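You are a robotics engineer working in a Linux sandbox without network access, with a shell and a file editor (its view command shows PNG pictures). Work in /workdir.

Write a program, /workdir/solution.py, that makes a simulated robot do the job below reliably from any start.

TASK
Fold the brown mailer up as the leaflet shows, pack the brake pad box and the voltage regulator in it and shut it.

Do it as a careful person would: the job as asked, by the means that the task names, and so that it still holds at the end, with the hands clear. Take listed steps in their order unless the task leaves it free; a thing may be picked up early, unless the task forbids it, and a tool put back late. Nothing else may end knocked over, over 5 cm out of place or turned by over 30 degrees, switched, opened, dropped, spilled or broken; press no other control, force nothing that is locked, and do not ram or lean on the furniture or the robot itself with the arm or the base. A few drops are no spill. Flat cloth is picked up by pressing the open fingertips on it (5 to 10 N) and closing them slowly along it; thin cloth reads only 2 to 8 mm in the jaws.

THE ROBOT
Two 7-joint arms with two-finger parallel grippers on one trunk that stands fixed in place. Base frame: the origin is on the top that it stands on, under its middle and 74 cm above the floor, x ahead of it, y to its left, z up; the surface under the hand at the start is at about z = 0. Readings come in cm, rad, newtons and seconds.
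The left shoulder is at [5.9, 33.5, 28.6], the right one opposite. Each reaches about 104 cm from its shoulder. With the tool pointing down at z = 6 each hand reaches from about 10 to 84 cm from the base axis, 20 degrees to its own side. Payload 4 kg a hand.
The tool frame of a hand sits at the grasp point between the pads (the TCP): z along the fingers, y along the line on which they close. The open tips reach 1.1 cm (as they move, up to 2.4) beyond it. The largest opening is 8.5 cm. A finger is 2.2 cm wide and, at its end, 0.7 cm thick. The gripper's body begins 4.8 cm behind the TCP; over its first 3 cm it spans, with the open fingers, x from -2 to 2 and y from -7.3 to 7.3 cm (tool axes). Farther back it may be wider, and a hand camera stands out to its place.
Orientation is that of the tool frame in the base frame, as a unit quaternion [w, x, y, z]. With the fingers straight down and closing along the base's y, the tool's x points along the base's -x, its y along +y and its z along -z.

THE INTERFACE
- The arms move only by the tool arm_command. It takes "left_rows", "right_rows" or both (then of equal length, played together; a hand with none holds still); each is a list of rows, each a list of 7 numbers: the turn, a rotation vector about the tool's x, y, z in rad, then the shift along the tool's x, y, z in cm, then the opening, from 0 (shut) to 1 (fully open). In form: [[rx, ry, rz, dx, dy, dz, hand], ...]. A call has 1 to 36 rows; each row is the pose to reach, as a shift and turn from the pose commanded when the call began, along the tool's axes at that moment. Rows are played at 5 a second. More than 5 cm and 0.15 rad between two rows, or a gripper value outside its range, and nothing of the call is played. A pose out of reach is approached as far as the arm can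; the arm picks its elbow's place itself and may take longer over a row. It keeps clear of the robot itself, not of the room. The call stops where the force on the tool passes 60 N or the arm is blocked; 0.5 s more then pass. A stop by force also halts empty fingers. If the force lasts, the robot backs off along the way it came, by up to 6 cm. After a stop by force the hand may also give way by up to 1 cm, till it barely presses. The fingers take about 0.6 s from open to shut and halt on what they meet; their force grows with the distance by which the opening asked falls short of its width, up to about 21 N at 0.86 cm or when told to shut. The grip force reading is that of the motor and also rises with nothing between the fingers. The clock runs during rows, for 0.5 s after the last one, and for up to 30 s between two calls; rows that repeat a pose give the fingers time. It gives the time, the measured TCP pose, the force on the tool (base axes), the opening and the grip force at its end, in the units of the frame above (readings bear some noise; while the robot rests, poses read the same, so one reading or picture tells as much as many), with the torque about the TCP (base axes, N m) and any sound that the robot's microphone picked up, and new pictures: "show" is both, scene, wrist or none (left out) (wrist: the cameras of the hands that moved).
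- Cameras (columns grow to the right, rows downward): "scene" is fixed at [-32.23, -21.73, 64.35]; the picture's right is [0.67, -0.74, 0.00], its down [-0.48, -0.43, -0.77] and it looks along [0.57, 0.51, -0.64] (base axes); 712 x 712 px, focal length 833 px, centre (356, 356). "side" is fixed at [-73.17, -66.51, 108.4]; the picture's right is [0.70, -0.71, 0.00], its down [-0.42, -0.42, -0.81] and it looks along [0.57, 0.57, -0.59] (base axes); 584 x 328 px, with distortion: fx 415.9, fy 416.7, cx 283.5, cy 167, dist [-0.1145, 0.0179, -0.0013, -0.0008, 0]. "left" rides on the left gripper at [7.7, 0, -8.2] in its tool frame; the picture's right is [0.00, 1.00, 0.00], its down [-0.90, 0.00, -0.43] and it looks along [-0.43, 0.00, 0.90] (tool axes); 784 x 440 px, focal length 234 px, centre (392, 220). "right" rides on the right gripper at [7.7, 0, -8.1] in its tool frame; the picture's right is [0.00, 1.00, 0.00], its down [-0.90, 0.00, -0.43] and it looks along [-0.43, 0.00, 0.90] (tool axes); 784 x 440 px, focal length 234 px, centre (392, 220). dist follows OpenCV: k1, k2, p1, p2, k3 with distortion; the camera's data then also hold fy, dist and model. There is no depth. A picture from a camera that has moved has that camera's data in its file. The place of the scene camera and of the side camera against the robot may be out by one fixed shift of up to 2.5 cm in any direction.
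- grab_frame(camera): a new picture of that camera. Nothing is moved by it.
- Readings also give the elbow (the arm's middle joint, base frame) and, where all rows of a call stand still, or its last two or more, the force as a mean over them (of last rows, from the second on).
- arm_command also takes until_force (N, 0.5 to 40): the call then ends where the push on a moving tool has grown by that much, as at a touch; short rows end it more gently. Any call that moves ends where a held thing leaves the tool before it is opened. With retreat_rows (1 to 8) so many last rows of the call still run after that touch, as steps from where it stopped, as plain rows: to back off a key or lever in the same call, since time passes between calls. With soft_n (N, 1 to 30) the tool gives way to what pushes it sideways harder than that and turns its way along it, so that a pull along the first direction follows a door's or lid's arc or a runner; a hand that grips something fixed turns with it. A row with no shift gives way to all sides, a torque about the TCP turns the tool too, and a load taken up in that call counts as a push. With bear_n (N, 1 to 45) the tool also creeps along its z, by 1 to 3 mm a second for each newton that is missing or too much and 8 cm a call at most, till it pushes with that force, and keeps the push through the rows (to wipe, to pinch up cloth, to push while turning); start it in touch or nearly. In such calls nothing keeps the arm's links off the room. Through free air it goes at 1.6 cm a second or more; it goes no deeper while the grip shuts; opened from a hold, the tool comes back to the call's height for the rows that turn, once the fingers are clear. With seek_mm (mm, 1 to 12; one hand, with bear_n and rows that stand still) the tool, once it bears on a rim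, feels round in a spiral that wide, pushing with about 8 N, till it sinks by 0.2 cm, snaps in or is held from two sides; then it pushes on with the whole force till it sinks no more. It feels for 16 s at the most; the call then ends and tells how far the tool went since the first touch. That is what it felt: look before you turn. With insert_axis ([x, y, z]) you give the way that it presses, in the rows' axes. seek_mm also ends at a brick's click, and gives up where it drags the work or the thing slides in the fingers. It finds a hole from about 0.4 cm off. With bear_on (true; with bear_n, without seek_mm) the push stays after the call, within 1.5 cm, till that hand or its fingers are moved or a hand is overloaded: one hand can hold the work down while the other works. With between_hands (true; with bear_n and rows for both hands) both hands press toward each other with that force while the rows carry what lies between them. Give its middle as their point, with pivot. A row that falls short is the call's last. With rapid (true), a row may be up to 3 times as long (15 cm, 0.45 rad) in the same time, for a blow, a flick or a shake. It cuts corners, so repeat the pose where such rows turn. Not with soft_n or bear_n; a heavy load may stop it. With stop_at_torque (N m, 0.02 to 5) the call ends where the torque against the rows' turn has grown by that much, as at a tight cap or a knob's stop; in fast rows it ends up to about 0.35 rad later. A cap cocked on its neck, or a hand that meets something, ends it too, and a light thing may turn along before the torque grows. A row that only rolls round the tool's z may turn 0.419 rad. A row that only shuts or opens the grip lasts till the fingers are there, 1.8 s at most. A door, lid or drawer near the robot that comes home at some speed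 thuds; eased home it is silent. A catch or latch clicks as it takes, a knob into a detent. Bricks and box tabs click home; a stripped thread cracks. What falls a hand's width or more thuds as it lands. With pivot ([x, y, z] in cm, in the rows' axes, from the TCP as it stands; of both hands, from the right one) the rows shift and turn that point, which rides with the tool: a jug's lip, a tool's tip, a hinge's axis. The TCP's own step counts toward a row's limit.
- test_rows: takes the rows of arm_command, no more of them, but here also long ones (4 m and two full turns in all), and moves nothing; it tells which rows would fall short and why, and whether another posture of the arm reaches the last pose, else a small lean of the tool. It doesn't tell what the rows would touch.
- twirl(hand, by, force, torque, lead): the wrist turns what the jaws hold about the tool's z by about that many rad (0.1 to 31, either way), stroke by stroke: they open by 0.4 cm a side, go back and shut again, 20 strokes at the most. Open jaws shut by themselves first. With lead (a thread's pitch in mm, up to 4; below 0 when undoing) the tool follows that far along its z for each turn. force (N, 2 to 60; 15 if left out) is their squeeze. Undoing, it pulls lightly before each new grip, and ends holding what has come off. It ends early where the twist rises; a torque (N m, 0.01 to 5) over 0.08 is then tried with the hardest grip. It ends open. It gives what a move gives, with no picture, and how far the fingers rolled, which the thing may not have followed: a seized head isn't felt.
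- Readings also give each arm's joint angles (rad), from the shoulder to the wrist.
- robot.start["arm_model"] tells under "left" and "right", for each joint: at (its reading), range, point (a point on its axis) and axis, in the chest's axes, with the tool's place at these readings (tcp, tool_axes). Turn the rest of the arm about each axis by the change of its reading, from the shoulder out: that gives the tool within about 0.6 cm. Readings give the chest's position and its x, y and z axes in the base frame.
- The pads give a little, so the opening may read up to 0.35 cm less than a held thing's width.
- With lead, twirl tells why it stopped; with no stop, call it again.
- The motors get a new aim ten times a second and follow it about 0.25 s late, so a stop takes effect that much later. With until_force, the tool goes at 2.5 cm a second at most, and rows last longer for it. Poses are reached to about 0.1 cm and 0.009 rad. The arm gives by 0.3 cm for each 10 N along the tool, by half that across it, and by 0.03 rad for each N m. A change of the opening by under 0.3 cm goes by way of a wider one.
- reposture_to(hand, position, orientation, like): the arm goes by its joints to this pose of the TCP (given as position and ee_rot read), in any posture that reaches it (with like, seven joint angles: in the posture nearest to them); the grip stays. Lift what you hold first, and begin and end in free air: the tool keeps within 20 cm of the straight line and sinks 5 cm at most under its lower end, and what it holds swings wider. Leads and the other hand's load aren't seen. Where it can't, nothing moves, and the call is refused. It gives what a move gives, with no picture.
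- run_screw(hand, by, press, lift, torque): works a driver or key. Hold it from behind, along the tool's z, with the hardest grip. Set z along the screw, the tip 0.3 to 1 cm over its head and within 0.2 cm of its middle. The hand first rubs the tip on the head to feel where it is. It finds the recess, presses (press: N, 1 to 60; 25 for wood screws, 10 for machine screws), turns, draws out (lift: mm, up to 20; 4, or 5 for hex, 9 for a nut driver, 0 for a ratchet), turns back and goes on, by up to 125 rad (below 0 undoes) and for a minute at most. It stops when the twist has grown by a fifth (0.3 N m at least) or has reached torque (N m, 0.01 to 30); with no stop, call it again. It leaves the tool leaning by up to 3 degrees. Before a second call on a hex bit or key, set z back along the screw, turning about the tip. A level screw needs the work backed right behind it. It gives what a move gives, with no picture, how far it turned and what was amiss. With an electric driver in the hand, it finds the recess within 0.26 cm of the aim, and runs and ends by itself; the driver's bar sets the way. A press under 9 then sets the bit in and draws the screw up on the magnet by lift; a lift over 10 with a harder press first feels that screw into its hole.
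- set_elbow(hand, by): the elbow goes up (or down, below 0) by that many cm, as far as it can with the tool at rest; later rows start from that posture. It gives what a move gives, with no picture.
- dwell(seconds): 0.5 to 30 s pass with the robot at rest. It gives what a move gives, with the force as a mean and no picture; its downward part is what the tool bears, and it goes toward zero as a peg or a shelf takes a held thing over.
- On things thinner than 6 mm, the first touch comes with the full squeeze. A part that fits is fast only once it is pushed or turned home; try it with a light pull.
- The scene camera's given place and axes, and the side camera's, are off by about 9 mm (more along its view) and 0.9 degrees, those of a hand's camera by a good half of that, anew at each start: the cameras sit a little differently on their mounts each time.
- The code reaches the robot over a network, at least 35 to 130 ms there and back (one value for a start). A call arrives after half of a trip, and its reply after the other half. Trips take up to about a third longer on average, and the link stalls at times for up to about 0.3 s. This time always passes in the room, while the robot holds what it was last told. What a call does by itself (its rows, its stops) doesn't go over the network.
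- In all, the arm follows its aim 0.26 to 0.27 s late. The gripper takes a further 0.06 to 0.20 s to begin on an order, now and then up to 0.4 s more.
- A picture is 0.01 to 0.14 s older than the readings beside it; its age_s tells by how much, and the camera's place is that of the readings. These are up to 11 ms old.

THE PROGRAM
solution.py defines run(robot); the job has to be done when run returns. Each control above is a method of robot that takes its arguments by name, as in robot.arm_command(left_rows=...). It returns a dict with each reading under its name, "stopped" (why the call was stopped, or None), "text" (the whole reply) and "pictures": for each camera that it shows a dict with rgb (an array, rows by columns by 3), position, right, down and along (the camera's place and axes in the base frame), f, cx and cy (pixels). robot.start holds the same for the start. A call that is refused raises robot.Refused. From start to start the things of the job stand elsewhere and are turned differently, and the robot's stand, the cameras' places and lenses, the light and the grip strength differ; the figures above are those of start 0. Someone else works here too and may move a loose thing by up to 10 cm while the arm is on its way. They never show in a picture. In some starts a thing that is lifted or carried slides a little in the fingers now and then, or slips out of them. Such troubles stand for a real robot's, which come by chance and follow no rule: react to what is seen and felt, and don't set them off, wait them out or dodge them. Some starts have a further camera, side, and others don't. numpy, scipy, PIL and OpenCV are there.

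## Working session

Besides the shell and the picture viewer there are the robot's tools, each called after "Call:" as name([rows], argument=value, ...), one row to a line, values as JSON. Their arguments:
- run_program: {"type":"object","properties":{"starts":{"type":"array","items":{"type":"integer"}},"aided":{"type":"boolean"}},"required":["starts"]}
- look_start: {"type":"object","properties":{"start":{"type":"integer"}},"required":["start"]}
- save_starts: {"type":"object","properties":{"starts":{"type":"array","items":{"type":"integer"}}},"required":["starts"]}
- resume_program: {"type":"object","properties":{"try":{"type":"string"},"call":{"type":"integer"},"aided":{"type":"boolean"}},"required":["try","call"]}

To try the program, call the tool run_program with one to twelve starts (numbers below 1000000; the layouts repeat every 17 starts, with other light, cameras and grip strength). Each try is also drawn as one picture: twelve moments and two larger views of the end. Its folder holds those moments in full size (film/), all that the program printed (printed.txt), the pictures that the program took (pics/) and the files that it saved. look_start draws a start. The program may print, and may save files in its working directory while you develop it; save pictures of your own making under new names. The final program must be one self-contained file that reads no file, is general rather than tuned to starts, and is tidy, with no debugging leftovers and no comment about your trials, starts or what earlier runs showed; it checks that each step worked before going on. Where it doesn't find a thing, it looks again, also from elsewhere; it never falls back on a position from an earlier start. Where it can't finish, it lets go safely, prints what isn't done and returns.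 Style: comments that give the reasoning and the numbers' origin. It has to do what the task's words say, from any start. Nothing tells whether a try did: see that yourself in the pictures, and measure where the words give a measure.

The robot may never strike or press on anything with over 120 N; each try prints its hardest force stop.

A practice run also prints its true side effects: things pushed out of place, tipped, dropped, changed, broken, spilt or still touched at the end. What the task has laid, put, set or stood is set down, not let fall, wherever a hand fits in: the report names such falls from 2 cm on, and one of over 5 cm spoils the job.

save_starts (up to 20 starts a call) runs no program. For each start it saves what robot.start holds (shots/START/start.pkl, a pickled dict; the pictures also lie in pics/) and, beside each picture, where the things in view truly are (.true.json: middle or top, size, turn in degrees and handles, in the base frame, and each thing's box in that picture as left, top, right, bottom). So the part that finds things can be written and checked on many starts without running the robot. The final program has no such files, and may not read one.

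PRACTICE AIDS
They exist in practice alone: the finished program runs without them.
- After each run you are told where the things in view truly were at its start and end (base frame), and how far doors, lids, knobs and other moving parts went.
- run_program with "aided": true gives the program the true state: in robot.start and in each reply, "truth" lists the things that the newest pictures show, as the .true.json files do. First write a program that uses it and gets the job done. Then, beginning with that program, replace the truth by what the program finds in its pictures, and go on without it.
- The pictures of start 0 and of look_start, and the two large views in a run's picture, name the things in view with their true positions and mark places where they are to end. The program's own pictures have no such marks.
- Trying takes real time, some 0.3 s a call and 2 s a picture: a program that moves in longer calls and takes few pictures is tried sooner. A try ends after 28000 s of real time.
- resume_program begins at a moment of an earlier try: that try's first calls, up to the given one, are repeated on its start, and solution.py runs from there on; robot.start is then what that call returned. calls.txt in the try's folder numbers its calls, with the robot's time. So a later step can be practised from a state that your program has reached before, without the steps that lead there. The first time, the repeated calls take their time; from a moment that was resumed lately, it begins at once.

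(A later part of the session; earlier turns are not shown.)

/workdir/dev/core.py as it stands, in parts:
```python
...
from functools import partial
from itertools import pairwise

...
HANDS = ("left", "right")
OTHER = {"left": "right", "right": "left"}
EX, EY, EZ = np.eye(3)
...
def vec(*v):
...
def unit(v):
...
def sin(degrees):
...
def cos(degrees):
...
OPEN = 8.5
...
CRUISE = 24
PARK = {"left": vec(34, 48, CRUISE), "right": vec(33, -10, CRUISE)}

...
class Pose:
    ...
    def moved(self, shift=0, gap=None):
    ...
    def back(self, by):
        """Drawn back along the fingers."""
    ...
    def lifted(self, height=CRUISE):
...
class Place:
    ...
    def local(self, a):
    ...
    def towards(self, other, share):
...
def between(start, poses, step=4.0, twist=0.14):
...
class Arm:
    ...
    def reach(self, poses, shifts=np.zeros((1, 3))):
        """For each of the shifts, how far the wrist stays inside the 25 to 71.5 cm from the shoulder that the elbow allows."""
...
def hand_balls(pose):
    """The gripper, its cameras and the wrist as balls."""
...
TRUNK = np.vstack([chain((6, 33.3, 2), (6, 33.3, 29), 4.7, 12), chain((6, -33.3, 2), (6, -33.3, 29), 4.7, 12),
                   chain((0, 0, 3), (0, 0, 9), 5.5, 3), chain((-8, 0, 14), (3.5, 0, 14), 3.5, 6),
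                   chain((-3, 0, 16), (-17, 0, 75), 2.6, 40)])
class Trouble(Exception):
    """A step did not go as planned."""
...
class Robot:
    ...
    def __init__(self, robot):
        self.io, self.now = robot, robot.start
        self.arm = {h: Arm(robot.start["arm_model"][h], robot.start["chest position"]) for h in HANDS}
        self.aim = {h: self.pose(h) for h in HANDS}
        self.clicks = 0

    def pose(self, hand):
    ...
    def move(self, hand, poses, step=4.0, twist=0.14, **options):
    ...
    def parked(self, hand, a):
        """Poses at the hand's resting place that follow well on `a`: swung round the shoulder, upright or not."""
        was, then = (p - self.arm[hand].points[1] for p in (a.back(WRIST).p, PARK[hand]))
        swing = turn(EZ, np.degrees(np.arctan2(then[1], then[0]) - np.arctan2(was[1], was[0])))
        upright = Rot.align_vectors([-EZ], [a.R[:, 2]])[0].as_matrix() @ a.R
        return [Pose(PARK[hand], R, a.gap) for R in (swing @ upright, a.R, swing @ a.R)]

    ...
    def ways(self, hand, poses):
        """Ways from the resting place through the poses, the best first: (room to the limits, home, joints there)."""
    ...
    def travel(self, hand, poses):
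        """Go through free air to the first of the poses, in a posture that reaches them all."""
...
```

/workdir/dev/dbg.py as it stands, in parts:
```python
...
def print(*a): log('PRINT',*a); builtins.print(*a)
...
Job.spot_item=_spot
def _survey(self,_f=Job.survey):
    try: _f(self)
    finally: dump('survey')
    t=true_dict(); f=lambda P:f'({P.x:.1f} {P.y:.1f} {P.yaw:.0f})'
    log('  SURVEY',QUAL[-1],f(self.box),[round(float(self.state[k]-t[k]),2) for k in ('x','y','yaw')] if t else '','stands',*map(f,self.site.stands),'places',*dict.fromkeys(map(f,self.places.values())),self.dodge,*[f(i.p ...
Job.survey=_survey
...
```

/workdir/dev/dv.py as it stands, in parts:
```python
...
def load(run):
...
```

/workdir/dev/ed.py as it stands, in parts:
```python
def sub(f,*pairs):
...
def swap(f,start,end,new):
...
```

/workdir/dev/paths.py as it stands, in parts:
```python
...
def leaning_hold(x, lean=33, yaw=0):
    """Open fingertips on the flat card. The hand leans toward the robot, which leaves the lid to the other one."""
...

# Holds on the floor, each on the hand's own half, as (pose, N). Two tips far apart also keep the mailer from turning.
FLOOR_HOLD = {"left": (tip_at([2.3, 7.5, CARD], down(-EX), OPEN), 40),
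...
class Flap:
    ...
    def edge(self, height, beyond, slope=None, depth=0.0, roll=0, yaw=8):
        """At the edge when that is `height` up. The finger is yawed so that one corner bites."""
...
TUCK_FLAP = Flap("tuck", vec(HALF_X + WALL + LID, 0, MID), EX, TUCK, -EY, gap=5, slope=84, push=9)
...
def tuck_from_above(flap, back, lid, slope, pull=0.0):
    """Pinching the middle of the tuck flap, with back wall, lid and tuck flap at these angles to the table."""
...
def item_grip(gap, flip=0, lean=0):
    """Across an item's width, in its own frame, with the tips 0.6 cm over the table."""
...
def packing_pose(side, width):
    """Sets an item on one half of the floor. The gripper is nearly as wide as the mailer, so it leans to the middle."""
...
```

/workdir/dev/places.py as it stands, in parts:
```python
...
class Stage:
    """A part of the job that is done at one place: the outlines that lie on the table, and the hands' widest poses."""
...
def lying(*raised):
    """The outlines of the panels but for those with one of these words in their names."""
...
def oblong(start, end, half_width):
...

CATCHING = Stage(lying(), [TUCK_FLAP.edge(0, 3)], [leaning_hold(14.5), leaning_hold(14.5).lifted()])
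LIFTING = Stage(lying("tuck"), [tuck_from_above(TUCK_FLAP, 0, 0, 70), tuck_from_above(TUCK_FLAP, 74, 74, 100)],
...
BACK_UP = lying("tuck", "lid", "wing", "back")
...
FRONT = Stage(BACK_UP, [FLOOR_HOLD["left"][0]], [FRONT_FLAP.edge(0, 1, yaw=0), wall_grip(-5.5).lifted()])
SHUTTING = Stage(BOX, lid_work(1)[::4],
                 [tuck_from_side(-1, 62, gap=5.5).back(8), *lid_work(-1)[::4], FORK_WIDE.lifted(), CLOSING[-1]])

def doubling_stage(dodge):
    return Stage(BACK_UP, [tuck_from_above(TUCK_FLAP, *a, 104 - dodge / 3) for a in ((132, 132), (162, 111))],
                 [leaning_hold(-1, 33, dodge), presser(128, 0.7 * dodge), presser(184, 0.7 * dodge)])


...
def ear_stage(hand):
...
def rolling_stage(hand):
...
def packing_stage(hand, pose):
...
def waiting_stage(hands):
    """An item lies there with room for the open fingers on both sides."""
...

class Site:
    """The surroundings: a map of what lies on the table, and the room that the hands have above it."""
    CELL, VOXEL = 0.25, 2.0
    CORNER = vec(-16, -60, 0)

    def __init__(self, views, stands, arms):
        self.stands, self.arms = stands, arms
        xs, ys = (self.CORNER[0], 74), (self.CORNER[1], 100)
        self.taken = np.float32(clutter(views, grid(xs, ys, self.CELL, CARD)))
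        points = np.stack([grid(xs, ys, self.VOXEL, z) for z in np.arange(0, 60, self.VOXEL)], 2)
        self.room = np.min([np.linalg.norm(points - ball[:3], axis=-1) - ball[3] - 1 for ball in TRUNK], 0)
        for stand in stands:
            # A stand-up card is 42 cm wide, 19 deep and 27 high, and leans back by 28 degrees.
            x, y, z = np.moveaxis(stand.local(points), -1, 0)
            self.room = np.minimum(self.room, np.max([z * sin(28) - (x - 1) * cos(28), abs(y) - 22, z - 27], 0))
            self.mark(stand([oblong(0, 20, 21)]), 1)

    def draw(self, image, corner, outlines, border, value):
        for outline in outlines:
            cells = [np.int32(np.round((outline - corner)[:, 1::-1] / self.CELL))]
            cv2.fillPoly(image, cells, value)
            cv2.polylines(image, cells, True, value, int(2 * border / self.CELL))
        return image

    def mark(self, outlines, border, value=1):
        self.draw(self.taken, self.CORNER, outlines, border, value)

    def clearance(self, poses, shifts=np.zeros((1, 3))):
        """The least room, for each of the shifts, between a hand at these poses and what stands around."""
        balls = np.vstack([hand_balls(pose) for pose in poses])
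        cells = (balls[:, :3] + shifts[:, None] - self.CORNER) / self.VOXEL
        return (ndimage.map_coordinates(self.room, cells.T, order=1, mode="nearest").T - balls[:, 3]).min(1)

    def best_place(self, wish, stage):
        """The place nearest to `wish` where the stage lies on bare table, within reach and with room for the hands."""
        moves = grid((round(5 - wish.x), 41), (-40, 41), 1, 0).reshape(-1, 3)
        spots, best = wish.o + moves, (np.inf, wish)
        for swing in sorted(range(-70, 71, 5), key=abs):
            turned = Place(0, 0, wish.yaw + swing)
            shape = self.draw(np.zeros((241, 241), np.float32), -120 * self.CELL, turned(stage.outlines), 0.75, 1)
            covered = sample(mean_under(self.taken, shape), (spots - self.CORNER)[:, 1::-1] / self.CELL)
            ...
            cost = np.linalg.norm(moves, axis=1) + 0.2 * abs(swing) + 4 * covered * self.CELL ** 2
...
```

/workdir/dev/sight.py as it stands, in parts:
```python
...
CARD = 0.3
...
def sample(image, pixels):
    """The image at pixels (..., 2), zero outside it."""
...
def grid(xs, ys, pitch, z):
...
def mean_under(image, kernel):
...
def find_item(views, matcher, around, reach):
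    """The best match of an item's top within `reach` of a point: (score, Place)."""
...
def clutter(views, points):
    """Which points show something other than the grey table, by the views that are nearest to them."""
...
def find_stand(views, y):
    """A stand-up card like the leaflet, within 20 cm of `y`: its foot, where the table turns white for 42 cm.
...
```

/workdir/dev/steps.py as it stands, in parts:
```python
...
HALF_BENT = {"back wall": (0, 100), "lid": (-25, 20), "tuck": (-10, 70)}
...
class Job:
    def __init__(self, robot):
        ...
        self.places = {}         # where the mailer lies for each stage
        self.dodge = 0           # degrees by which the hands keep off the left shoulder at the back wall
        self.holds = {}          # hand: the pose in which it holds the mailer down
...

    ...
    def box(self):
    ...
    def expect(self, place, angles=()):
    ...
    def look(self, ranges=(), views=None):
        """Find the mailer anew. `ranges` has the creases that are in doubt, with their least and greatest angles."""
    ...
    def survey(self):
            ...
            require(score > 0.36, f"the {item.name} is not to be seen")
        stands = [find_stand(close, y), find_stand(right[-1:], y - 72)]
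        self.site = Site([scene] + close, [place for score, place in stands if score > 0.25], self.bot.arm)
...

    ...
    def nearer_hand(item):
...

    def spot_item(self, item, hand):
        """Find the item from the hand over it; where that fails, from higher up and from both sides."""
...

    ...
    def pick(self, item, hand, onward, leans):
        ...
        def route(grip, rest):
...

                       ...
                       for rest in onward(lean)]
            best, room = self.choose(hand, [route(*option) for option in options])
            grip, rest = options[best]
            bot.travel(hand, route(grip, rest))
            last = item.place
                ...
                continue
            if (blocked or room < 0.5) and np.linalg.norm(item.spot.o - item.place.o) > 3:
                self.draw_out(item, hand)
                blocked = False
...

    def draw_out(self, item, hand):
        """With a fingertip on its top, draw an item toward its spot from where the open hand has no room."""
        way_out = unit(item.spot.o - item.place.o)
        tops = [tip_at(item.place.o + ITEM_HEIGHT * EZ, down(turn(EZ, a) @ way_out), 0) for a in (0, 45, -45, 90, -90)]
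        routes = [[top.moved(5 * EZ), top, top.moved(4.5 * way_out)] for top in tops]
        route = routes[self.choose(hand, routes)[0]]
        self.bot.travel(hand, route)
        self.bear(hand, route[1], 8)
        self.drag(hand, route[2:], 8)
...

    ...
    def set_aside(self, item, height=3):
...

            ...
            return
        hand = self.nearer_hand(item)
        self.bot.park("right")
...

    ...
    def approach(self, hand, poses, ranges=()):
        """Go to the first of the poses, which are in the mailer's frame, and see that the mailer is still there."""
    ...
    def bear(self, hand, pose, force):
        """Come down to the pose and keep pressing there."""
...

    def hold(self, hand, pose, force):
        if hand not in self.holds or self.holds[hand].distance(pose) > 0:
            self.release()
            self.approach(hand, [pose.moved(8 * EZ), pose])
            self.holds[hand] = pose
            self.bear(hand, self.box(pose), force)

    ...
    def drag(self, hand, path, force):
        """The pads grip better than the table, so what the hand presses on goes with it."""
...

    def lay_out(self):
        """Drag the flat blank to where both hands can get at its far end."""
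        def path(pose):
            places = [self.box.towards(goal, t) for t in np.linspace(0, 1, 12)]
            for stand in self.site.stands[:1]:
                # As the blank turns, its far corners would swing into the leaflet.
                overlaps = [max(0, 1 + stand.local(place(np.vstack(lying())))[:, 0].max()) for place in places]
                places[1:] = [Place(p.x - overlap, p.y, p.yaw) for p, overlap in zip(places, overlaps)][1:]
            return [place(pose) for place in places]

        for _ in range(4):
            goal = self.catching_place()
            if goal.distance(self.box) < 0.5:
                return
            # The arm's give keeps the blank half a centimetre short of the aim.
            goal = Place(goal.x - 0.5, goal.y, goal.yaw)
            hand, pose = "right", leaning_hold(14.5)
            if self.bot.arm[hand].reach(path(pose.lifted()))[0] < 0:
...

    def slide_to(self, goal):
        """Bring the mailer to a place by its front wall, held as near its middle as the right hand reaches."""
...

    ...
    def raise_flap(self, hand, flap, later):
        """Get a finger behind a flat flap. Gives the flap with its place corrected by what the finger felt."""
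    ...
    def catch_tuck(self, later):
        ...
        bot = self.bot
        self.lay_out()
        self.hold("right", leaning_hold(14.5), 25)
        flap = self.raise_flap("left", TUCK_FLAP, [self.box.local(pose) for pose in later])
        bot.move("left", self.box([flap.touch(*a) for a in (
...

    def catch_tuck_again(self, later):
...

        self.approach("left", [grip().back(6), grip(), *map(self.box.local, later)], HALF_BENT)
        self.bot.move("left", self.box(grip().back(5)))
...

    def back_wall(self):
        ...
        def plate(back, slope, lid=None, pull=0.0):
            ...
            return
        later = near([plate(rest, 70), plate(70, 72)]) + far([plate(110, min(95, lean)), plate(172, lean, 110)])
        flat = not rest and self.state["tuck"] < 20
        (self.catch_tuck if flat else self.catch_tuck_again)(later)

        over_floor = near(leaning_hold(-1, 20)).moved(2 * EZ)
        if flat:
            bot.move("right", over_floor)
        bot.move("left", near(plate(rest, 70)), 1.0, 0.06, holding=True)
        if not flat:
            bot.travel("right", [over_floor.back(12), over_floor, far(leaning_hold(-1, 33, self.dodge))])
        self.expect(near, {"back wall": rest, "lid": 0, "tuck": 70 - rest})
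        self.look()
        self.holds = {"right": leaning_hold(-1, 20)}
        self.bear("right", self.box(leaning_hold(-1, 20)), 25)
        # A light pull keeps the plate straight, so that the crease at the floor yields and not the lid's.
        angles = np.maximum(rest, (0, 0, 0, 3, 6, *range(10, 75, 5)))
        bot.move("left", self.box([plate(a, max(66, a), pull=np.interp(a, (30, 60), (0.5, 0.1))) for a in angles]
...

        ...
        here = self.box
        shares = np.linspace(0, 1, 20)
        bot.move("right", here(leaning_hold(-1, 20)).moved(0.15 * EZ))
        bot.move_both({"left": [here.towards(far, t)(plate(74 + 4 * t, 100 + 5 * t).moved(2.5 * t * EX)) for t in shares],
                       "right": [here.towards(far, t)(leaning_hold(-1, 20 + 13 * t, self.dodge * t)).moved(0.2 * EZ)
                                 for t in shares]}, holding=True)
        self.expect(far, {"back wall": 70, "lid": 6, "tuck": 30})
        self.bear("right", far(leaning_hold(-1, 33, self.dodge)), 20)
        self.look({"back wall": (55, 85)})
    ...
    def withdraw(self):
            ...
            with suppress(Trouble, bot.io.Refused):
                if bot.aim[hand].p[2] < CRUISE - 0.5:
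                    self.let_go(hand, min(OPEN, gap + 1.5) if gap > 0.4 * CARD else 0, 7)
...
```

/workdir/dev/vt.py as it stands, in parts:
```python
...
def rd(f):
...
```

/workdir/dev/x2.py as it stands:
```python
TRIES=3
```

View /workdir/runs/053_start2/film.png

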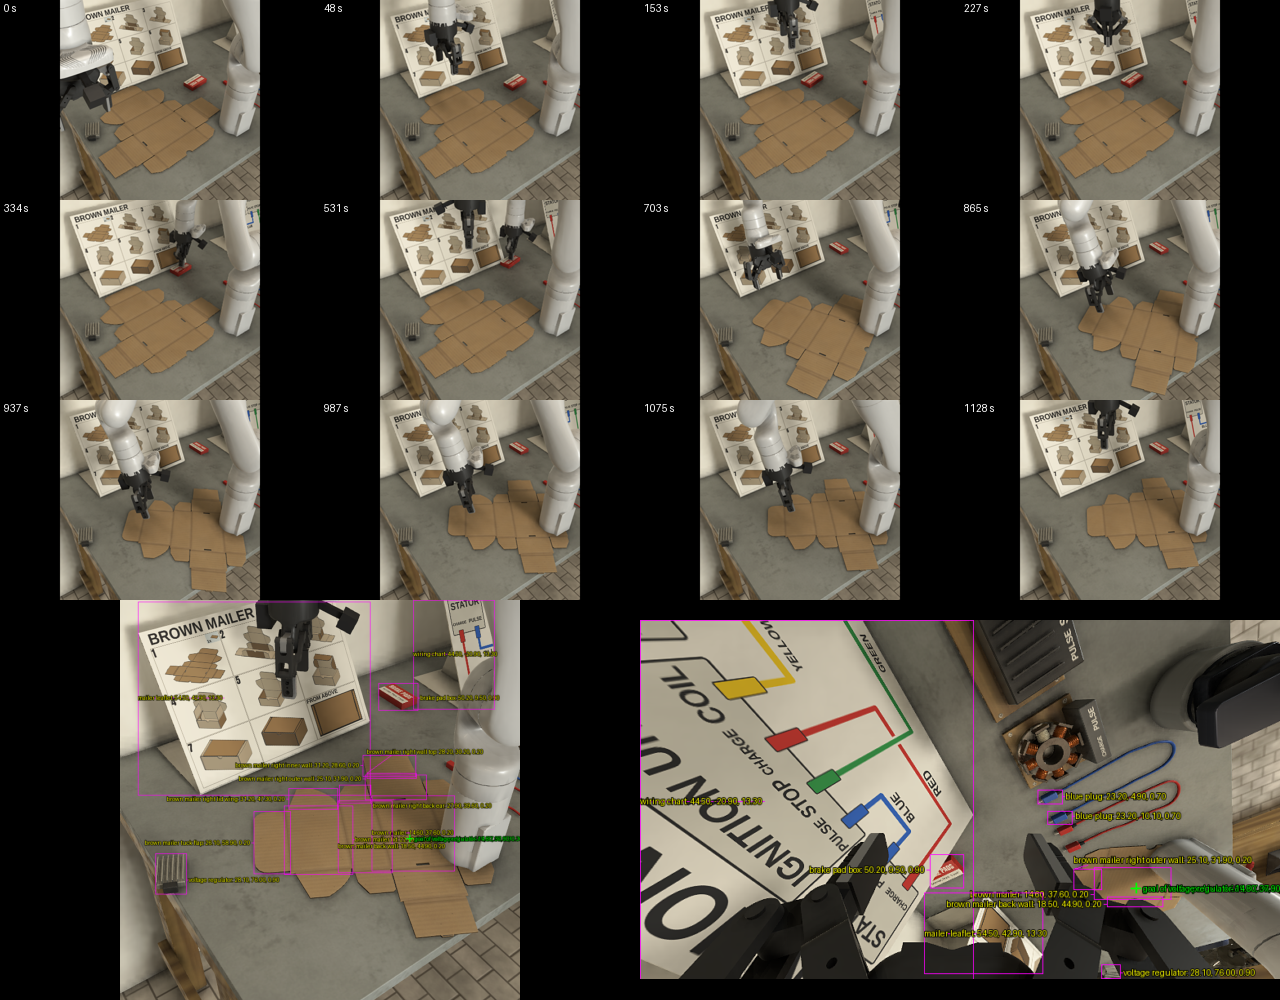

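```bash
cd /workdir/dev; ./L s2 327:430 | grep -v 'lift:\|bear:' | cut -c1-150; python3 - <<'EOF'
import pickle,glob
last=None
for f in sorted(glob.glob('/workdir/runs/053_start2/[lis][otu]*.pkl'),key=lambda f:f[-8:]):
    if 'step' in f: continue
    d=pickle.load(open(f,'rb')); t=d['things'].get('wiring chart')
    if t and t['centre']!=last: print(f[-12:],t['centre'],t['yaw'],t.get('size')); last=t['centre']
EOF
```

```text
== 053_start2
 333 LOOK q[0.89] 12.3 38.4 56 ERR 0.14 -0.07 17.69
 339 LOOK q[0.85] 12.3 38.4 56 ERR 0.11 -0.05 17.69
 343 drag:1339 L [24.2 54.5 1.5] err[-0.06 0.4 0.4 ] F[-3 3 14] w8.50 | box 12.8 38.1 57
 350 LOOK q[0.87] 12.9 37.9 57 ERR 0.04 -0.05 18.73
 354 drag:1339 L [24.1 55 1.5] err[0.02 0.26 0.44] F[-1 2 11] w8.50 | box 13.7 37.7 59
ROOM left approach:1307 0.09
 361 LOOK q[0.87] 13.8 37.7 59 ERR 0.09 -0.01 19.38
 365 drag:1339 L [23.5 54.3 1.5] err[0.15 -0.05 0.4 ] F[3 -2 10] w8.50
PRINT Trying to fold up the back wall: the blank does not come clear of the leaflet
 370 travel:339 R [22 20.8 20 ] w8.50 | box 13.7 37.7 59
 373 park:313 R [33.1 -10 23.8] err[0.08 0 -0.2 ] w8.50 | box 13.7 37.7 60
 379 LOOK q[0.89] 13.7 37.8 60 B=0 L=0 T=-0 ERR 0.02 0.06 0.12
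 384 LOOK q[0.9] 13.7 37.7 60 ERR 0.04 0.03 0.21
 388 drag:1339 L [23.9 54.9 1.6] err[-0.04 0.1 0.45] F[-1 -1 11] w8.50 | box 13.8 37.7 60
 395 LOOK q[0.89] 13.9 37.7 60 ERR 0.08 0.00 0.53
 399 drag:1339 L [23.9 54.9 1.5] err[-0.03 0.04 0.44] F[-0 -0 10] w8.50
 406 LOOK q[0.91] 13.9 37.7 60 ERR 0.11 -0.02 0.57
 410 drag:1339 L [24 55 1.6] err[0.02 0.12 0.45] F[-1 1 11] w8.50 | box 13.9 37.6 60
 417 LOOK q[0.9] 14.0 37.6 60 ERR 0.13 0.01 0.78
 421 drag:1339 L [24 54.9 1.6] err[0.01 0.06 0.45] F[-2 1 10] w8.50 | box 14.5 37.6 62
PRINT Trying to fold up the back wall: the blank does not come clear of the leaflet
PRINT Not done: fold up the back wall; fold up the front wall; fold in the right front ear; fold in the right back ear; fold in the left front ear; fo
END 423 1593 F=-0 B=0 L=-0 T=0 lFe=-0 rFe=0 lBe=0 rBe=0 lO=0 lT=-0 lI=-0 rO=0 rT=0 rI=-0 lW=0 rW=1 x=15 y=38 yaw=60
rvey0021.pkl [42.4, -22.0, 13.3] -90.0 [42.0, 19.3, 26.5]
item0024.pkl [43.4, -21.4, 13.3] -92.0 [42.0, 19.3, 26.5]
item0141.pkl [44.5, -20.9, 13.3] -95.0 [42.0, 19.3, 26.5]
```

```bash
cd /workdir/dev; mkdir -p bak53; cp core.py sight.py paths.py places.py steps.py bak53/; cat > /tmp/e.py <<'EOF'
from ed import *
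sub('core','PARK = {"left": vec(34, 48, CRUISE), "right": vec(33, -10, CRUISE)}','REST = {"left": vec(34, 48, 32), "right": vec(33, -10, 32)}',
'        self.clicks = 0\n','        self.rest = REST\n        self.clicks = 0\n')
s=open('core.py').read().replace('PARK[hand]','self.rest[hand]'); open('core.py','w').write(s)
sub('paths','''# Holds on the floor, each''','''# The right hand's holds on the flat lid: from behind, or from its own side where the blank lies far to the left.
LID_HOLDS = [leaning_hold(14.5), leaning_hold(12.5, 33, 90).moved(-4 * EY)]
# Holds on the floor, each''')
swap('places','CATCHING = ','BACK_UP','''CATCHING = [Stage(lying(), [TUCK_FLAP.edge(0, 3)], [hold, hold.lifted()]) for hold in LID_HOLDS]
ITEM = oblong(-4.3, 4.3, 2.4)
''')
sub('places','def doubling_stage','''def lifting_stage(dodge):
    return Stage(lying("tuck"), [tuck_from_above(TUCK_FLAP, *a) for a in ((0, 0, 70), (74, 74, 100))],
                 [leaning_hold(-1, 20, dodge)])


def doubling_stage''')
swap('places','class Site',None,'''class Site:
    """The surroundings: a map of what lies on the table, and the room that the hands have above it."""
    CELL, VOXEL = 0.25, 2.0
    CORNER = vec(-16, -60, 0)

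    def __init__(self, views, stands, own, arms):
        """`own` has the outlines of the job's own things, which don't count as clutter."""
        self.arms = arms
        xs, ys = (self.CORNER[0], 74), (self.CORNER[1], 100)
        self.taken = np.float32(clutter(views, grid(xs, ys, self.CELL, CARD)))
        self.taken = self.marked(own, 1, 0)
        points = np.stack([grid(xs, ys, self.VOXEL, z) for z in np.arange(0, 60, self.VOXEL)], 2)
        self.room = np.min([np.linalg.norm(points - ball[:3], axis=-1) - ball[3] - 1 for ball in TRUNK], 0)
        for stand in stands:
            # A stand-up card is 42 cm wide, 19 deep and 27 high, and leans back by 28 degrees.
            x, y, z = np.moveaxis(stand.local(points), -1, 0)
            self.room = np.minimum(self.room, np.max([z * sin(28) - (x - 1) * cos(28), abs(y) - 22, z - 27], 0))
            self.taken = self.marked([stand(oblong(0, 20, 21))], 1)

    def draw(self, image, corner, outlines, border, value=1):
        for outline in outlines:
            cells = [np.int32(np.round((outline - corner)[:, 1::-1] / self.CELL))]
            cv2.fillPoly(image, cells, value)
            cv2.polylines(image, cells, True, value, int(2 * border / self.CELL))
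        return image

    def marked(self, outlines, border, value=1):
        return self.draw(self.taken.copy(), self.CORNER, outlines, border, value)

    def clearance(self, poses, shifts=np.zeros((1, 3))):
        """The least room, for each of the shifts, between a hand at these poses and what stands around."""
        balls = np.vstack([hand_balls(pose) for pose in poses])
        cells = (balls[:, :3] + shifts[:, None] - self.CORNER) / self.VOXEL
        return (ndimage.map_coordinates(self.room, cells.T, order=1, mode="nearest").T - balls[:, 3]).min(1)

    def best_place(self, wish, stages, avoid=(), swing=70):
        """The place nearest to `wish` where one of the stages lies on bare table, within reach and with room
        for the hands. Gives it with that stage's index; earlier stages are preferred."""
        moves = grid((round(5 - wish.x), 40 - wish.x), (-40, 41), 1, 0).reshape(-1, 3)
        spots, taken = wish.o + moves, self.marked(avoid, 2)
        least, best = np.inf, None
        for (index, stage), angle in product(enumerate(stages), sorted(range(-swing, swing + 1, 5), key=abs)):
            turned = Place(0, 0, wish.yaw + angle)
            shape = self.draw(np.zeros((241, 241), np.float32), -120 * self.CELL, turned(stage.outlines), 0.75)
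            covered = sample(mean_under(taken, shape), (spots - self.CORNER)[:, 1::-1] / self.CELL) * self.CELL ** 2
            # In cm of detour: moving at all counts 10, a square cm of clutter 4, a cm too little room 12 or reach 40.
            cost = np.linalg.norm(moves, axis=1) + 0.2 * abs(angle) + 10 * (moves.any(1) | (angle != 0))
            cost += 4 * covered + 8 * index
            for hand in HANDS:
                cost += 40 * np.maximum(0, -self.arms[hand].reach(turned(getattr(stage, hand)), spots))
            hopeful = cost < min(least, cost.min() + 60)
            if hopeful.any():
                room = self.clearance(turned([*stage.left, *stage.right]), spots[hopeful])
                cost = cost[hopeful] + 12 * np.maximum(0, 0.3 - room)
                if cost.min() < least:
                    least, best = cost.min(), (Place(*spots[hopeful][cost.argmin(), :2], turned.yaw), index)
        return best
''')
sub('core','import pairwise','import pairwise, product')
swap('steps','        stands = [find_stand','    def spot_item','''        stands = [place for score, place in (find_stand(close, y), find_stand(right[-1:], y - 72)) if score > 0.25]
        own = self.box(lying()) + [item.place(1.2 * ITEM) for item in self.items]
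        self.site = Site([scene] + close, stands, own, self.bot.arm)
        self.plan()

    def plan(self):
        """Choose the mailer's place for each stage, and the hand that packs each item.

        The places wished for lie midway between the mast and the left arm's foot: close to the robot while the
        blank is long, and farther out once the left wrist has to work over it."""
        best_place = self.site.best_place
        place, dodging = best_place(Place(28.3, 17.5, 0), [doubling_stage(0), doubling_stage(30)])
        self.dodge = 30 * dodging
        self.bot.rest = {hand: REST[hand] + (place.y - 17.5) * EY for hand in HANDS}
        self.places = {"lifting": best_place(Place(11, 17.5, 0), [lifting_stage(self.dodge)])[0], "doubling": place}
        for name, stage in (("front", FRONT), ("right ears", ear_stage("right")), ("left ears", ear_stage("left")),
                            ("left wall", rolling_stage("left")), ("right wall", rolling_stage("right"))):
            place = self.places[name] = best_place(place, [stage])[0]
        stops = [self.box, best_place(self.box, CATCHING)[0], *self.places.values()]
        self.track = [outline for k, (a, b) in enumerate(pairwise(stops)) for share in np.linspace(0, 1, 6)
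                      for outline in a.towards(b, share)(lying() if k < 2 else BACK_UP)]
        self.places["shutting"] = best_place(Place(24.5, 19, 0), [SHUTTING])[0]
        for item in self.items:
            pose, hands = packing_pose(item.side, item.width), ("right", "left")
            self.places[item.name], k = best_place(self.places["shutting"], [packing_stage(h, pose) for h in hands])
            item.hand = hands[k]
        # An item that the left hand has to bring over gets the nearer spot.
        for item in sorted(self.items, key=lambda item: -item.place.y):
            self.plan_spot(item)

    def plan_spot(self, item):
        """Choose where an item waits: off the mailer's track, on the side of the hand that packs it."""
        last = self.places["right wall"]
        wish = Place(last.x + 6, last.y - 29, 0) if item.hand == "right" else item.place
        avoid = self.track + [other.spot(ITEM) for other in self.items if other is not item and other.spot]
        item.spot = self.site.best_place(wish, [waiting_stage({item.hand, self.fetching_hand(item)})], avoid)[0]

    def choose(self, hand, routes):
        """The index of the first route that the arm follows well and freely, else of the best."""
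        merits = []
        for poses in routes:
            clear = min(0.15, (self.site.clearance(between(poses[0], poses))[0] - 0.6) / 10)
            merits.append(min(clear, self.bot.ways(hand, poses)[0][0]) if clear > -0.1 else clear - 1)
            if merits[-1] > 0.14:
                break
        return int(np.argmax(merits))

    # The two items.

    def fetching_hand(self, item):
        reaches = self.bot.arm[item.hand].reach([item.place(item_grip(OPEN)).lifted()])[0] > -1
        return item.hand if reaches else OTHER[item.hand]

''')
sub('steps','''            best, room = self.choose(hand, [route(*option) for option in options])
            grip, rest = options[best]
''','''            grip, rest = options[self.choose(hand, [route(*option) for option in options])]
''','''            if (blocked or room < 0.5) and np.linalg.norm(item.spot.o - item.place.o) > 3:
''','''            if blocked or self.site.clearance([item.place(grip)])[0] < 0.3:
''','hand = self.nearer_hand(item)','hand = self.fetching_hand(item)',
'''        self.dodge = 0  ''','''        self.track = []          # the outlines that it sweeps over on its way
        self.dodge = 0  ''')
swap('steps','    def draw_out','        tops =','''    def draw_out(self, item, hand):
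        """With a fingertip on its top, draw an item away from what leaves the open hand no room."""
        view = self.view(hand)
        seen = [find_item([view], other.matcher, item.place.o, 8) for other in self.items if other is not item]
        beside = [place(ITEM) for score, place in seen if score > 0.42]
        free = self.site.best_place(item.place, [waiting_stage([hand])], beside, swing=0)[0]
        way_out = unit(free.towards(self.places["front"], 0.02).o - item.place.o)
''')
sub('steps','routes[self.choose(hand, routes)[0]]','routes[self.choose(hand, routes)]')
swap('steps','    def lay_out','    def slide_to','''    def lay_out(self):
        """Drag the flat blank to where both hands can get at its far end. Gives the hold that suits that place."""
        for _ in range(4):
            goal, k = self.site.best_place(self.box, CATCHING, [item.spot(ITEM) for item in self.items], swing=20)
            pose, distance = LID_HOLDS[k], goal.distance(self.box)
            if distance < 0.5:
                return pose
            # The arm's give keeps the blank some 0.7 cm short of the aim.
            goal = self.box.towards(goal, 1 + 0.7 / distance)
            self.approach("right", [pose.moved(8 * EZ), pose, self.box.local(goal(pose))])
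            self.bear("right", self.box(pose), 12)
            self.drag("right", [goal(pose)], 12)
            self.expect(goal)
            self.look()
        raise Trouble("the blank does not come clear of the leaflet")

''')
sub('steps','''    def hold(self, hand, pose, force):''','''    def hold(self, hand, pose, force, later=()):''',
'''            self.approach(hand, [pose.moved(8 * EZ), pose])
''','''            self.approach(hand, [pose.moved(8 * EZ), pose, *map(self.box.local, later)])
''',
'''        self.lay_out()
        self.hold("right", leaning_hold(14.5), 25)
        flap = self.raise_flap("left", TUCK_FLAP, [self.box.local(pose) for pose in later])''',
'''        self.hold("right", self.lay_out(), 25, later["right"])
        flap = self.raise_flap("left", TUCK_FLAP, [self.box.local(pose) for pose in later["left"]])''',
'*map(self.box.local, later)], HALF_BENT','*map(self.box.local, later["left"])], HALF_BENT',
'''        later = near([plate(rest, 70), plate(70, 72)]) + far([plate(110, min(95, lean)), plate(172, lean, 110)])
''','''        hold = partial(leaning_hold, -1, yaw=self.dodge)
        later = {"left": near([plate(rest, 70), plate(70, 72)]) + far([plate(110, 94), plate(172, lean, 110)]),
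                 "right": [near(hold(20)).moved(2 * EZ), far(hold(33))]}
''')
swap('steps','        over_floor = ','        # A light pull','''        if flat:
            bot.move("right", later["right"][0])
        here, shares = self.box, np.linspace(0, 1, 20)
        bot.move("left", [here.towards(near, t)(plate(rest, 70)) for t in shares], 1.0, 0.06, holding=True)
        if not flat:
            bot.travel("right", [later["right"][0].back(12), *later["right"]])
        self.expect(near, {"back wall": rest, "lid": 0, "tuck": 70 - rest})
        self.look()
        self.holds = {"right": hold(20)}
        self.bear("right", self.box(hold(20)), 25)
''')
sub('steps','''        shares = np.linspace(0, 1, 20)
        bot.move("right", here(leaning_hold(-1, 20))''','''        bot.move("right", here(hold(20))''',
'''(leaning_hold(-1, 20 + 13 * t, self.dodge * t)).moved(0.2 * EZ)
                                 for t in shares]}, holding=True)''','''(hold(20 + 13 * t)).moved(0.2 * EZ) for t in shares]},
                      holding=True)''',
'far(leaning_hold(-1, 33, self.dodge)), 20)','far(hold(33)), 20)',
'bot.aim[hand].p[2] < CRUISE - 0.5','bot.aim[hand].p[2] < CRUISE - 0.5')
sub('dbg',"'stands',*map(f,self.site.stands),","'stands',*map(f,STANDS),",'def _survey(','''STANDS=[]
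def _sinit(self,views,stands,*a,_f=Site.__init__): STANDS[:]=stands; _f(self,views,stands,*a)
Site.__init__=_sinit
def _survey(''')
EOF
PYTHONPATH=. python3 /tmp/e.py
cat > t6.py <<'EOF'
exec(open('/workdir/dev/vt.py').read())
import types
F=lambda P:f'({P.x:.0f} {P.y:.0f} {P.yaw:.0f})'
def job(f):
    d,V=rd(f); s=int(f.split('start')[1].split('/')[0])
    J=Job(types.SimpleNamespace(start=pickle.load(open(f'/workdir/shots/{s%17}/start.pkl','rb'))))
    J.state.update({k:d['truth'][k] for k in('x','y','yaw')}); lf=find_stand(V[1:],J.box.y)[1]
    for i in J.items: q=d['things'][i.name]; i.place=Place(*q['centre'][:2],q['yaw'])
    J.site=Site(V,[lf,Place(32.75,{0:-47,4:-47,2:-22}.get(s%17,-52),0)],J.box(lying())+[i.place(1.2*ITEM) for i in J.items],J.bot.arm)
    J.plan(); return s,J
if __name__=='__main__':
  for f in sorted(sum([glob.glob(f'/workdir/runs/{r}/survey*.pkl') for r in sys.argv[1:]],[])):
    s,J=job(f); c,k=J.site.best_place(J.box,CATCHING,swing=20)
    print(s,F(J.box),F(c),k,'|',*dict.fromkeys(map(F,J.places.values())),J.dodge,*[F(i.place)+J.fetching_hand(i)[0]+F(i.spot)+i.hand[0] for i in J.items])
EOF
timeout 560 python3 t6.py '050*' '053*' '046*'
```

```text
0 (8 16 15) (8 16 15) 0 | (11 18 0) (28 18 0) (24 19 0) 0 (32 4 8)r(33 -20 0)r (26 47 -15)l(34 -12 0)r
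1 (14 13 11) (11 13 11) 0 | (11 18 0) (28 18 0) (24 19 0) 0 (29 -4 -26)r(34 -20 0)r (32 39 150)l(34 -12 0)r
11 (14 16 25) (12 15 25) 0 | (11 16 0) (28 18 0) (24 19 0) 0 (34 -12 97)r(34 -20 0)r (26 38 170)l(34 -12 0)r
5 (6 18 3) (6 18 3) 0 | (11 18 0) (28 18 0) (24 19 0) 0 (22 -6 5)r(34 -20 0)r (23 37 -102)l(34 -12 0)r
6 (13 16 4) (10 16 9) 0 | (11 18 0) (28 18 0) (24 19 0) 0 (31 -2 -40)r(34 -20 0)r (19 42 27)l(34 -12 0)r
8 (10 17 26) (10 17 26) 0 | (11 18 0) (28 18 0) (24 19 0) 0 (32 -1 85)r(34 -20 0)r (31 38 -52)l(34 -12 0)r
10 (12 16 17) (9 16 17) 0 | (11 18 0) (28 18 0) (28 16 5) (29 16 5) (24 19 0) 0 (30 -3 85)r(35 -22 0)r (25 42 49)l(35 -14 0)r
12 (12 17 -23) (10 17 -23) 0 | (11 18 0) (28 18 0) (24 19 0) 0 (29 -4 29)r(34 -20 0)r (34 36 81)l(34 -12 0)r
13 (9 18 10) (9 18 10) 0 | (11 18 0) (28 18 0) (24 19 0) 0 (34 -3 -90)r(34 -20 0)r (27 36 -18)l(34 -12 0)r
14 (6 16 -8) (6 16 -8) 0 | (11 18 0) (28 18 0) (24 19 0) 0 (30 0 14)r(34 -20 0)r (21 41 147)l(34 -12 0)r
15 (10 16 8) (8 17 8) 0 | (11 18 0) (28 18 0) (24 19 0) 0 (24 -5 -17)r(34 -20 0)r (21 40 -83)l(34 -12 0)r
16 (8 16 14) (8 16 14) 0 | (11 18 0) (28 18 0) (24 19 0) 0 (27 -2 12)r(34 -20 0)r (22 37 -36)l(34 -12 0)r
17 (8 16 15) (8 16 15) 0 | (11 18 0) (28 18 0) (24 19 0) 0 (32 4 8)r(33 -20 0)r (26 47 -15)l(34 -12 0)r
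18 (14 13 11) (11 14 11) 0 | (11 18 0) (28 18 0) (24 19 0) 0 (29 -4 -26)r(34 -20 0)r (32 39 150)l(34 -12 0)r
2 (16 54 5) (12 52 5) 1 | (20 36 55) (31 34 0) (33 34 10) (32 34 -10) (32 34 0) (20 29 0) (24 29 50) 30 (30 29 98)r(9 -8 0)r (29 73 155)l(33 4 0)r
25 (10 17 26) (10 17 26) 0 | (11 18 0) (28 18 0) (24 19 0) 0 (32 -1 85)r(34 -20 0)r (31 38 -52)l(34 -12 0)r
28 (14 16 25) (12 16 25) 0 | (11 18 0) (28 18 0) (24 19 0) 0 (34 -12 97)r(34 -20 0)r (26 38 170)l(34 -12 0)r
3 (14 16 -19) (14 16 -19) 0 | (11 18 0) (28 18 0) (24 19 0) 0 (20 -4 72)r(34 -20 0)r (41 39 47)l(34 -12 0)r
0 (8 16 15) (8 16 15) 0 | (11 18 0) (28 18 0) (24 19 0) 0 (32 4 8)r(33 -20 0)r (26 47 -15)l(34 -12 0)r
2 (16 54 5) (12 52 5) 1 | (20 36 55) (31 34 0) (33 34 10) (32 34 -10) (32 34 0) (20 29 0) (24 29 50) 30 (30 29 98)r(9 -8 0)r (29 73 155)l(33 4 0)r
28 (14 16 25) (12 16 25) 0 | (11 18 0) (28 18 0) (24 19 0) 0 (34 -12 97)r(34 -20 0)r (26 38 170)l(34 -12 0)r
4 (10 17 -2) (10 17 -2) 0 | (11 18 0) (28 18 0) (24 19 0) 0 (33 -4 -15)r(33 -20 0)r (19 45 132)l(34 -12 0)r
```

```bash
cd /workdir/dev; sed -i 's/cost += 4 \* covered + 8 \* index/cost += 4 * covered + index/' places.py; timeout 560 python3 t6.py '050_start2' '053*' '046*'; ./B
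```

```text
0 (8 16 15) (8 16 15) 0 | (11 18 0) (28 18 0) (24 19 0) 0 (32 4 8)r(33 -20 0)r (26 47 -15)l(34 -12 0)r
1 (14 13 11) (11 13 11) 0 | (11 18 0) (28 18 0) (24 19 0) 0 (29 -4 -26)r(34 -20 0)r (32 39 150)l(34 -12 0)r
11 (14 16 25) (12 15 25) 0 | (11 16 0) (28 18 0) (24 19 0) 0 (34 -12 97)r(34 -20 0)r (26 38 170)l(34 -12 0)r
5 (6 18 3) (6 18 3) 0 | (11 18 0) (28 18 0) (24 19 0) 0 (22 -6 5)r(34 -20 0)r (23 37 -102)l(34 -12 0)r
6 (13 16 4) (10 16 9) 0 | (11 18 0) (28 18 0) (24 19 0) 0 (31 -2 -40)r(34 -20 0)r (19 42 27)l(34 -12 0)r
8 (10 17 26) (10 17 26) 0 | (11 18 0) (28 18 0) (24 19 0) 0 (32 -1 85)r(34 -20 0)r (31 38 -52)l(34 -12 0)r
2 (16 54 5) (12 52 5) 1 | (20 36 55) (31 34 0) (33 34 10) (32 34 -10) (32 34 0) (20 29 0) (28 33 0) 30 (30 29 98)r(33 4 0)r (29 73 155)l(29 76 155)l
0 (8 16 15) (8 16 15) 0 | (11 18 0) (28 18 0) (24 19 0) 0 (32 4 8)r(33 -20 0)r (26 47 -15)l(34 -12 0)r
2 (16 54 5) (12 52 5) 1 | (20 36 55) (31 34 0) (33 34 10) (32 34 -10) (32 34 0) (20 29 0) (28 33 0) 30 (30 29 98)r(33 4 0)r (29 73 155)l(29 76 155)l
28 (14 16 25) (12 16 25) 0 | (11 18 0) (28 18 0) (24 19 0) 0 (34 -12 97)r(34 -20 0)r (26 38 170)l(34 -12 0)r
4 (10 17 -2) (10 17 -2) 0 | (11 18 0) (28 18 0) (24 19 0) 0 (33 -4 -15)r(33 -20 0)r (19 45 132)l(34 -12 0)r
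```

```bash
cd /workdir/dev; grep -h ^END ../runs/05[23]_*/log.txt | cut -c1-20; echo 'TRIES=2' > x2.py; ./B x2.py
```

```text
END 362 1918 F=85 B=
END 387 1952 F=86 B=
END 429 2167 F=85 B=
END 465 2210 F=85 B=
END 386 2084 F=85 B=
END 370 1908 F=91 B=
END 392 2199 F=85 B=
END 423 1593 F=-0 B=
END 406 2206 F=86 B=
END 423 2436 F=88 B=
```

Call:
run_program(starts=[2,19], aided=true)

```text
start 2: the program ran to its end; ended at 382 s after 137 calls; force stops 0; side effects: none; picture: runs/054_start2/film.png
truly, at the start (base frame, cm): brown mailer middle [16.2, 53.8, 0.2], turned -85.0 degrees; brake pad box middle [30.5, 28.6, 0.9], turned 98.0 degrees; brown mailer inside top [16.6, 53.8, 0.3], turned -85.0 degrees; voltage regulator middle [29.0, 73.3, 0.9], turned 155.0 degrees; blue plug middle [23.2, 4.9, 0.7], turned -90.0 degrees; blue plug middle [23.2, 10.1, 0.7], turned -90.0 degrees; wiring chart middle [42.4, -22.0, 13.3], turned -90.0 degrees; red plug middle [23.2, 13.4, 0.7], turned -90.0 degrees; brown mailer left inner wall middle [14.6, 72.6, 0.2], turned to -0.0 degrees (shut 90.0, open 0.0); brown mailer left wall top middle [14.9, 69.2, 0.2], turned to -0.0 degrees (shut 90.0, open 0.0); red plug middle [23.2, 18.6, 0.7], turned -90.0 degrees; brown mailer left front ear middle [7.2, 63.8, 0.2], turned to -0.0 degrees (shut 90.0, open 0.0); brown mailer left outer wall middle [15.2, 65.7, 0.2], turned to -0.0 degrees (shut 90.0, open 0.0); blue lead middle [11.5, 7.5, 0.3]; brown mailer left back ear middle [23.4, 65.2, 0.2], turned to 0.0 degrees (shut 90.0, open 0.0); red lead middle [11.4, 16.0, 0.3]
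truly, at the end (base frame, cm): brown mailer middle [29.7, 33.8, 0.2], turned -87.0 degrees; brake pad box middle [31.2, 4.6, 0.9], turned -175.0 degrees; brown mailer inside top [30.1, 33.8, 0.3], turned -87.0 degrees; voltage regulator middle [28.0, 76.1, 0.9], turned 155.0 degrees; blue plug middle [23.2, 4.9, 0.7], turned -90.0 degrees; blue plug middle [23.2, 10.1, 0.7], turned -90.0 degrees; brown mailer right inner wall middle [30.7, 14.9, 0.2], turned to 0.0 degrees (shut 90.0, open 0.0); brown mailer right lid wing middle [44.4, 24.5, 6.8], turned to 0.1 degrees (shut 90.0, open 0.0); brown mailer left lid wing middle [43.4, 44.5, 6.8], turned to 0.1 degrees (shut 90.0, open 0.0); red plug middle [23.2, 13.4, 0.7], turned -90.0 degrees; brown mailer right wall top middle [30.5, 18.3, 0.2], turned to 0.0 degrees (shut 90.0, open 0.0); brown mailer left inner wall middle [28.7, 52.6, 0.2], turned to 0.0 degrees (shut 90.0, open 0.0); red plug middle [23.2, 18.6, 0.7], turned -90.0 degrees; brown mailer right back ear middle [37.8, 23.4, 1.9], turned to 0.2 degrees (shut 90.0, open 0.0); brown mailer right outer wall middle [30.3, 21.8, 0.2], turned to 0.1 degrees (shut 90.0, open 0.0); brown mailer left wall top middle [28.9, 49.2, 0.2], turned to 0.0 degrees (shut 90.0, open 0.0)
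truly, parts that move: brown mailer left inner wall turns from 90 (shut) to 0 (open) degrees: -0 at the start, -0 to -0 on the way, 0 at the end; brown mailer left wall top turns from 90 (shut) to 0 (open) degrees: -0 at the start, -0 to -0 on the way, 0 at the end; brown mailer left front ear turns from 90 (shut) to 0 (open) degrees: -0 at the start, -0 to 0.4 on the way, 0.4 at the end; brown mailer left outer wall turns from 90 (shut) to 0 (open) degrees: -0 at the start, -0 to 0.4 on the way, 0 at the end; brown mailer left back ear turns from 90 (shut) to 0 (open) degrees: 0 at the start, 0 to 0.2 on the way, 0.2 at the end; brown mailer right lid wing turns from 90 (shut) to 0 (open) degrees: 0 at the start, 0 to 0.2 on the way, 0.1 at the end; brown mailer lid turns from 90 (shut) to 0 (open) degrees: -0 at the start, -0 to 9.4 on the way, 1.3 at the end; brown mailer right back ear turns from 90 (shut) to 0 (open) degrees: 0 at the start, 0 to 0.2 on the way, 0.2 at the end
Trying to fold up the back wall: the left arm does not reach its pose
Trying to fold up the back wall: stopped in row 9 (left hand): the arm was blocked (hand on something outside); the commanded pose is now the measured one
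Not done: fold up the back wall; fold up the front wall; fold in the right front ear; fold in the right back ear; fold in the left front ear; fold in the left back ear; roll over the left side wall; roll over the right side wall; pack the brake pad box; pack the voltage regulator; shut the lid

start 19: the program ran to its end; ended at 326 s after 128 calls; force stops 0; side effects: none; picture: runs/054_start19/film.png
truly, at the start (base frame, cm): brown mailer middle [16.2, 53.8, 0.2], turned -85.0 degrees; brake pad box middle [30.5, 28.6, 0.9], turned 98.0 degrees; brown mailer inside top [16.6, 53.8, 0.3], turned -85.0 degrees; voltage regulator middle [29.0, 73.3, 0.9], turned 155.0 degrees; blue plug middle [23.2, 4.9, 0.7], turned -90.0 degrees; blue plug middle [23.2, 10.1, 0.7], turned -90.0 degrees; red plug middle [23.2, 13.4, 0.7], turned -90.0 degrees; wiring chart middle [42.4, -22.0, 13.3], turned -90.0 degrees; red plug middle [23.2, 18.6, 0.7], turned -90.0 degrees; brown mailer left inner wall middle [14.6, 72.6, 0.2], turned to -0.0 degrees (shut 90.0, open 0.0); brown mailer left wall top middle [14.9, 69.2, 0.2], turned to -0.0 degrees (shut 90.0, open 0.0); brown mailer left front ear middle [7.2, 63.8, 0.2], turned to -0.0 degrees (shut 90.0, open 0.0); brown mailer left outer wall middle [15.2, 65.7, 0.2], turned to -0.0 degrees (shut 90.0, open 0.0); blue lead middle [11.5, 7.5, 0.3]; brown mailer left back ear middle [23.4, 65.2, 0.2], turned to 0.0 degrees (shut 90.0, open 0.0); red lead middle [11.4, 16.0, 0.3]
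truly, at the end (base frame, cm): brown mailer middle [18.9, 37.7, 0.2], turned -30.0 degrees; brake pad box middle [34.3, 5.5, 0.9], turned 0.0 degrees; brown mailer inside top [19.1, 38.0, 0.3], turned -30.0 degrees; voltage regulator middle [31.3, 76.2, 0.9], turned 155.0 degrees; brown mailer front wall middle [14.8, 30.5, 0.2], turned to 0.1 degrees (shut 90.0, open 0.0); brown mailer back wall middle [23.1, 44.9, 0.2], turned to -0.0 degrees (shut 90.0, open 0.0); brown mailer right outer wall middle [29.3, 31.7, 0.2], turned to 0.1 degrees (shut 90.0, open 0.0); brown mailer left outer wall middle [8.6, 43.7, 0.2], turned to 0.0 degrees (shut 90.0, open 0.0); brown mailer right front ear middle [24.2, 25.2, 0.2], turned to 0.0 degrees (shut 90.0, open 0.0); brown mailer right back ear middle [32.3, 39.3, 0.2], turned to 0.2 degrees (shut 90.0, open 0.0); brown mailer left front ear middle [5.6, 36.0, 0.2], turned to 0.2 degrees (shut 90.0, open 0.0); brown mailer left back ear middle [13.7, 50.1, 0.2], turned to 0.2 degrees (shut 90.0, open 0.0); brown mailer right wall top middle [32.3, 29.9, 0.2], turned to 0.0 degrees (shut 90.0, open 0.0); brown mailer left wall top middle [5.5, 45.4, 0.2], turned to 0.0 degrees (shut 90.0, open 0.0); brown mailer lid middle [27.2, 51.9, 0.2], turned to 0.2 degrees (shut 90.0, open 0.0); brown mailer right inner wall middle [35.3, 28.2, 0.2], turned to 0.0 degrees (shut 90.0, open 0.0)
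truly, parts that move: brown mailer left inner wall turns from 90 (shut) to 0 (open) degrees: -0 at the start, -0 to -0 on the way, -0 at the end; brown mailer left wall top turns from 90 (shut) to 0 (open) degrees: -0 at the start, -0 to -0 on the way, 0 at the end; brown mailer left front ear turns from 90 (shut) to 0 (open) degrees: -0 at the start, -0 to 0.2 on the way, 0.2 at the end; brown mailer left outer wall turns from 90 (shut) to 0 (open) degrees: -0 at the start, -0 to 0.1 on the way, 0 at the end; brown mailer left back ear turns from 90 (shut) to 0 (open) degrees: 0 at the start, 0 to 0.2 on the way, 0.2 at the end; brown mailer right lid wing turns from 90 (shut) to 0 (open) degrees: 0 at the start, 0 to 0.2 on the way, 0.1 at the end; brown mailer lid turns from 90 (shut) to 0 (open) degrees: -0 at the start, -0 to 0.2 on the way, 0.2 at the end; brown mailer right back ear turns from 90 (shut) to 0 (open) degrees: 0 at the start, 0 to 0.2 on the way, 0.2 at the end
Trying to fold up the back wall: the hand finds nothing to press on
Trying to fold up the back wall: the right arm does not reach its pose
Not done: fold up the back wall; fold up the front wall; fold in the right front ear; fold in the right back ear; fold in the left front ear; fold in the left back ear; roll over the left side wall; roll over the right side wall; pack the brake pad box; pack the voltage regulator; shut the lid
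```

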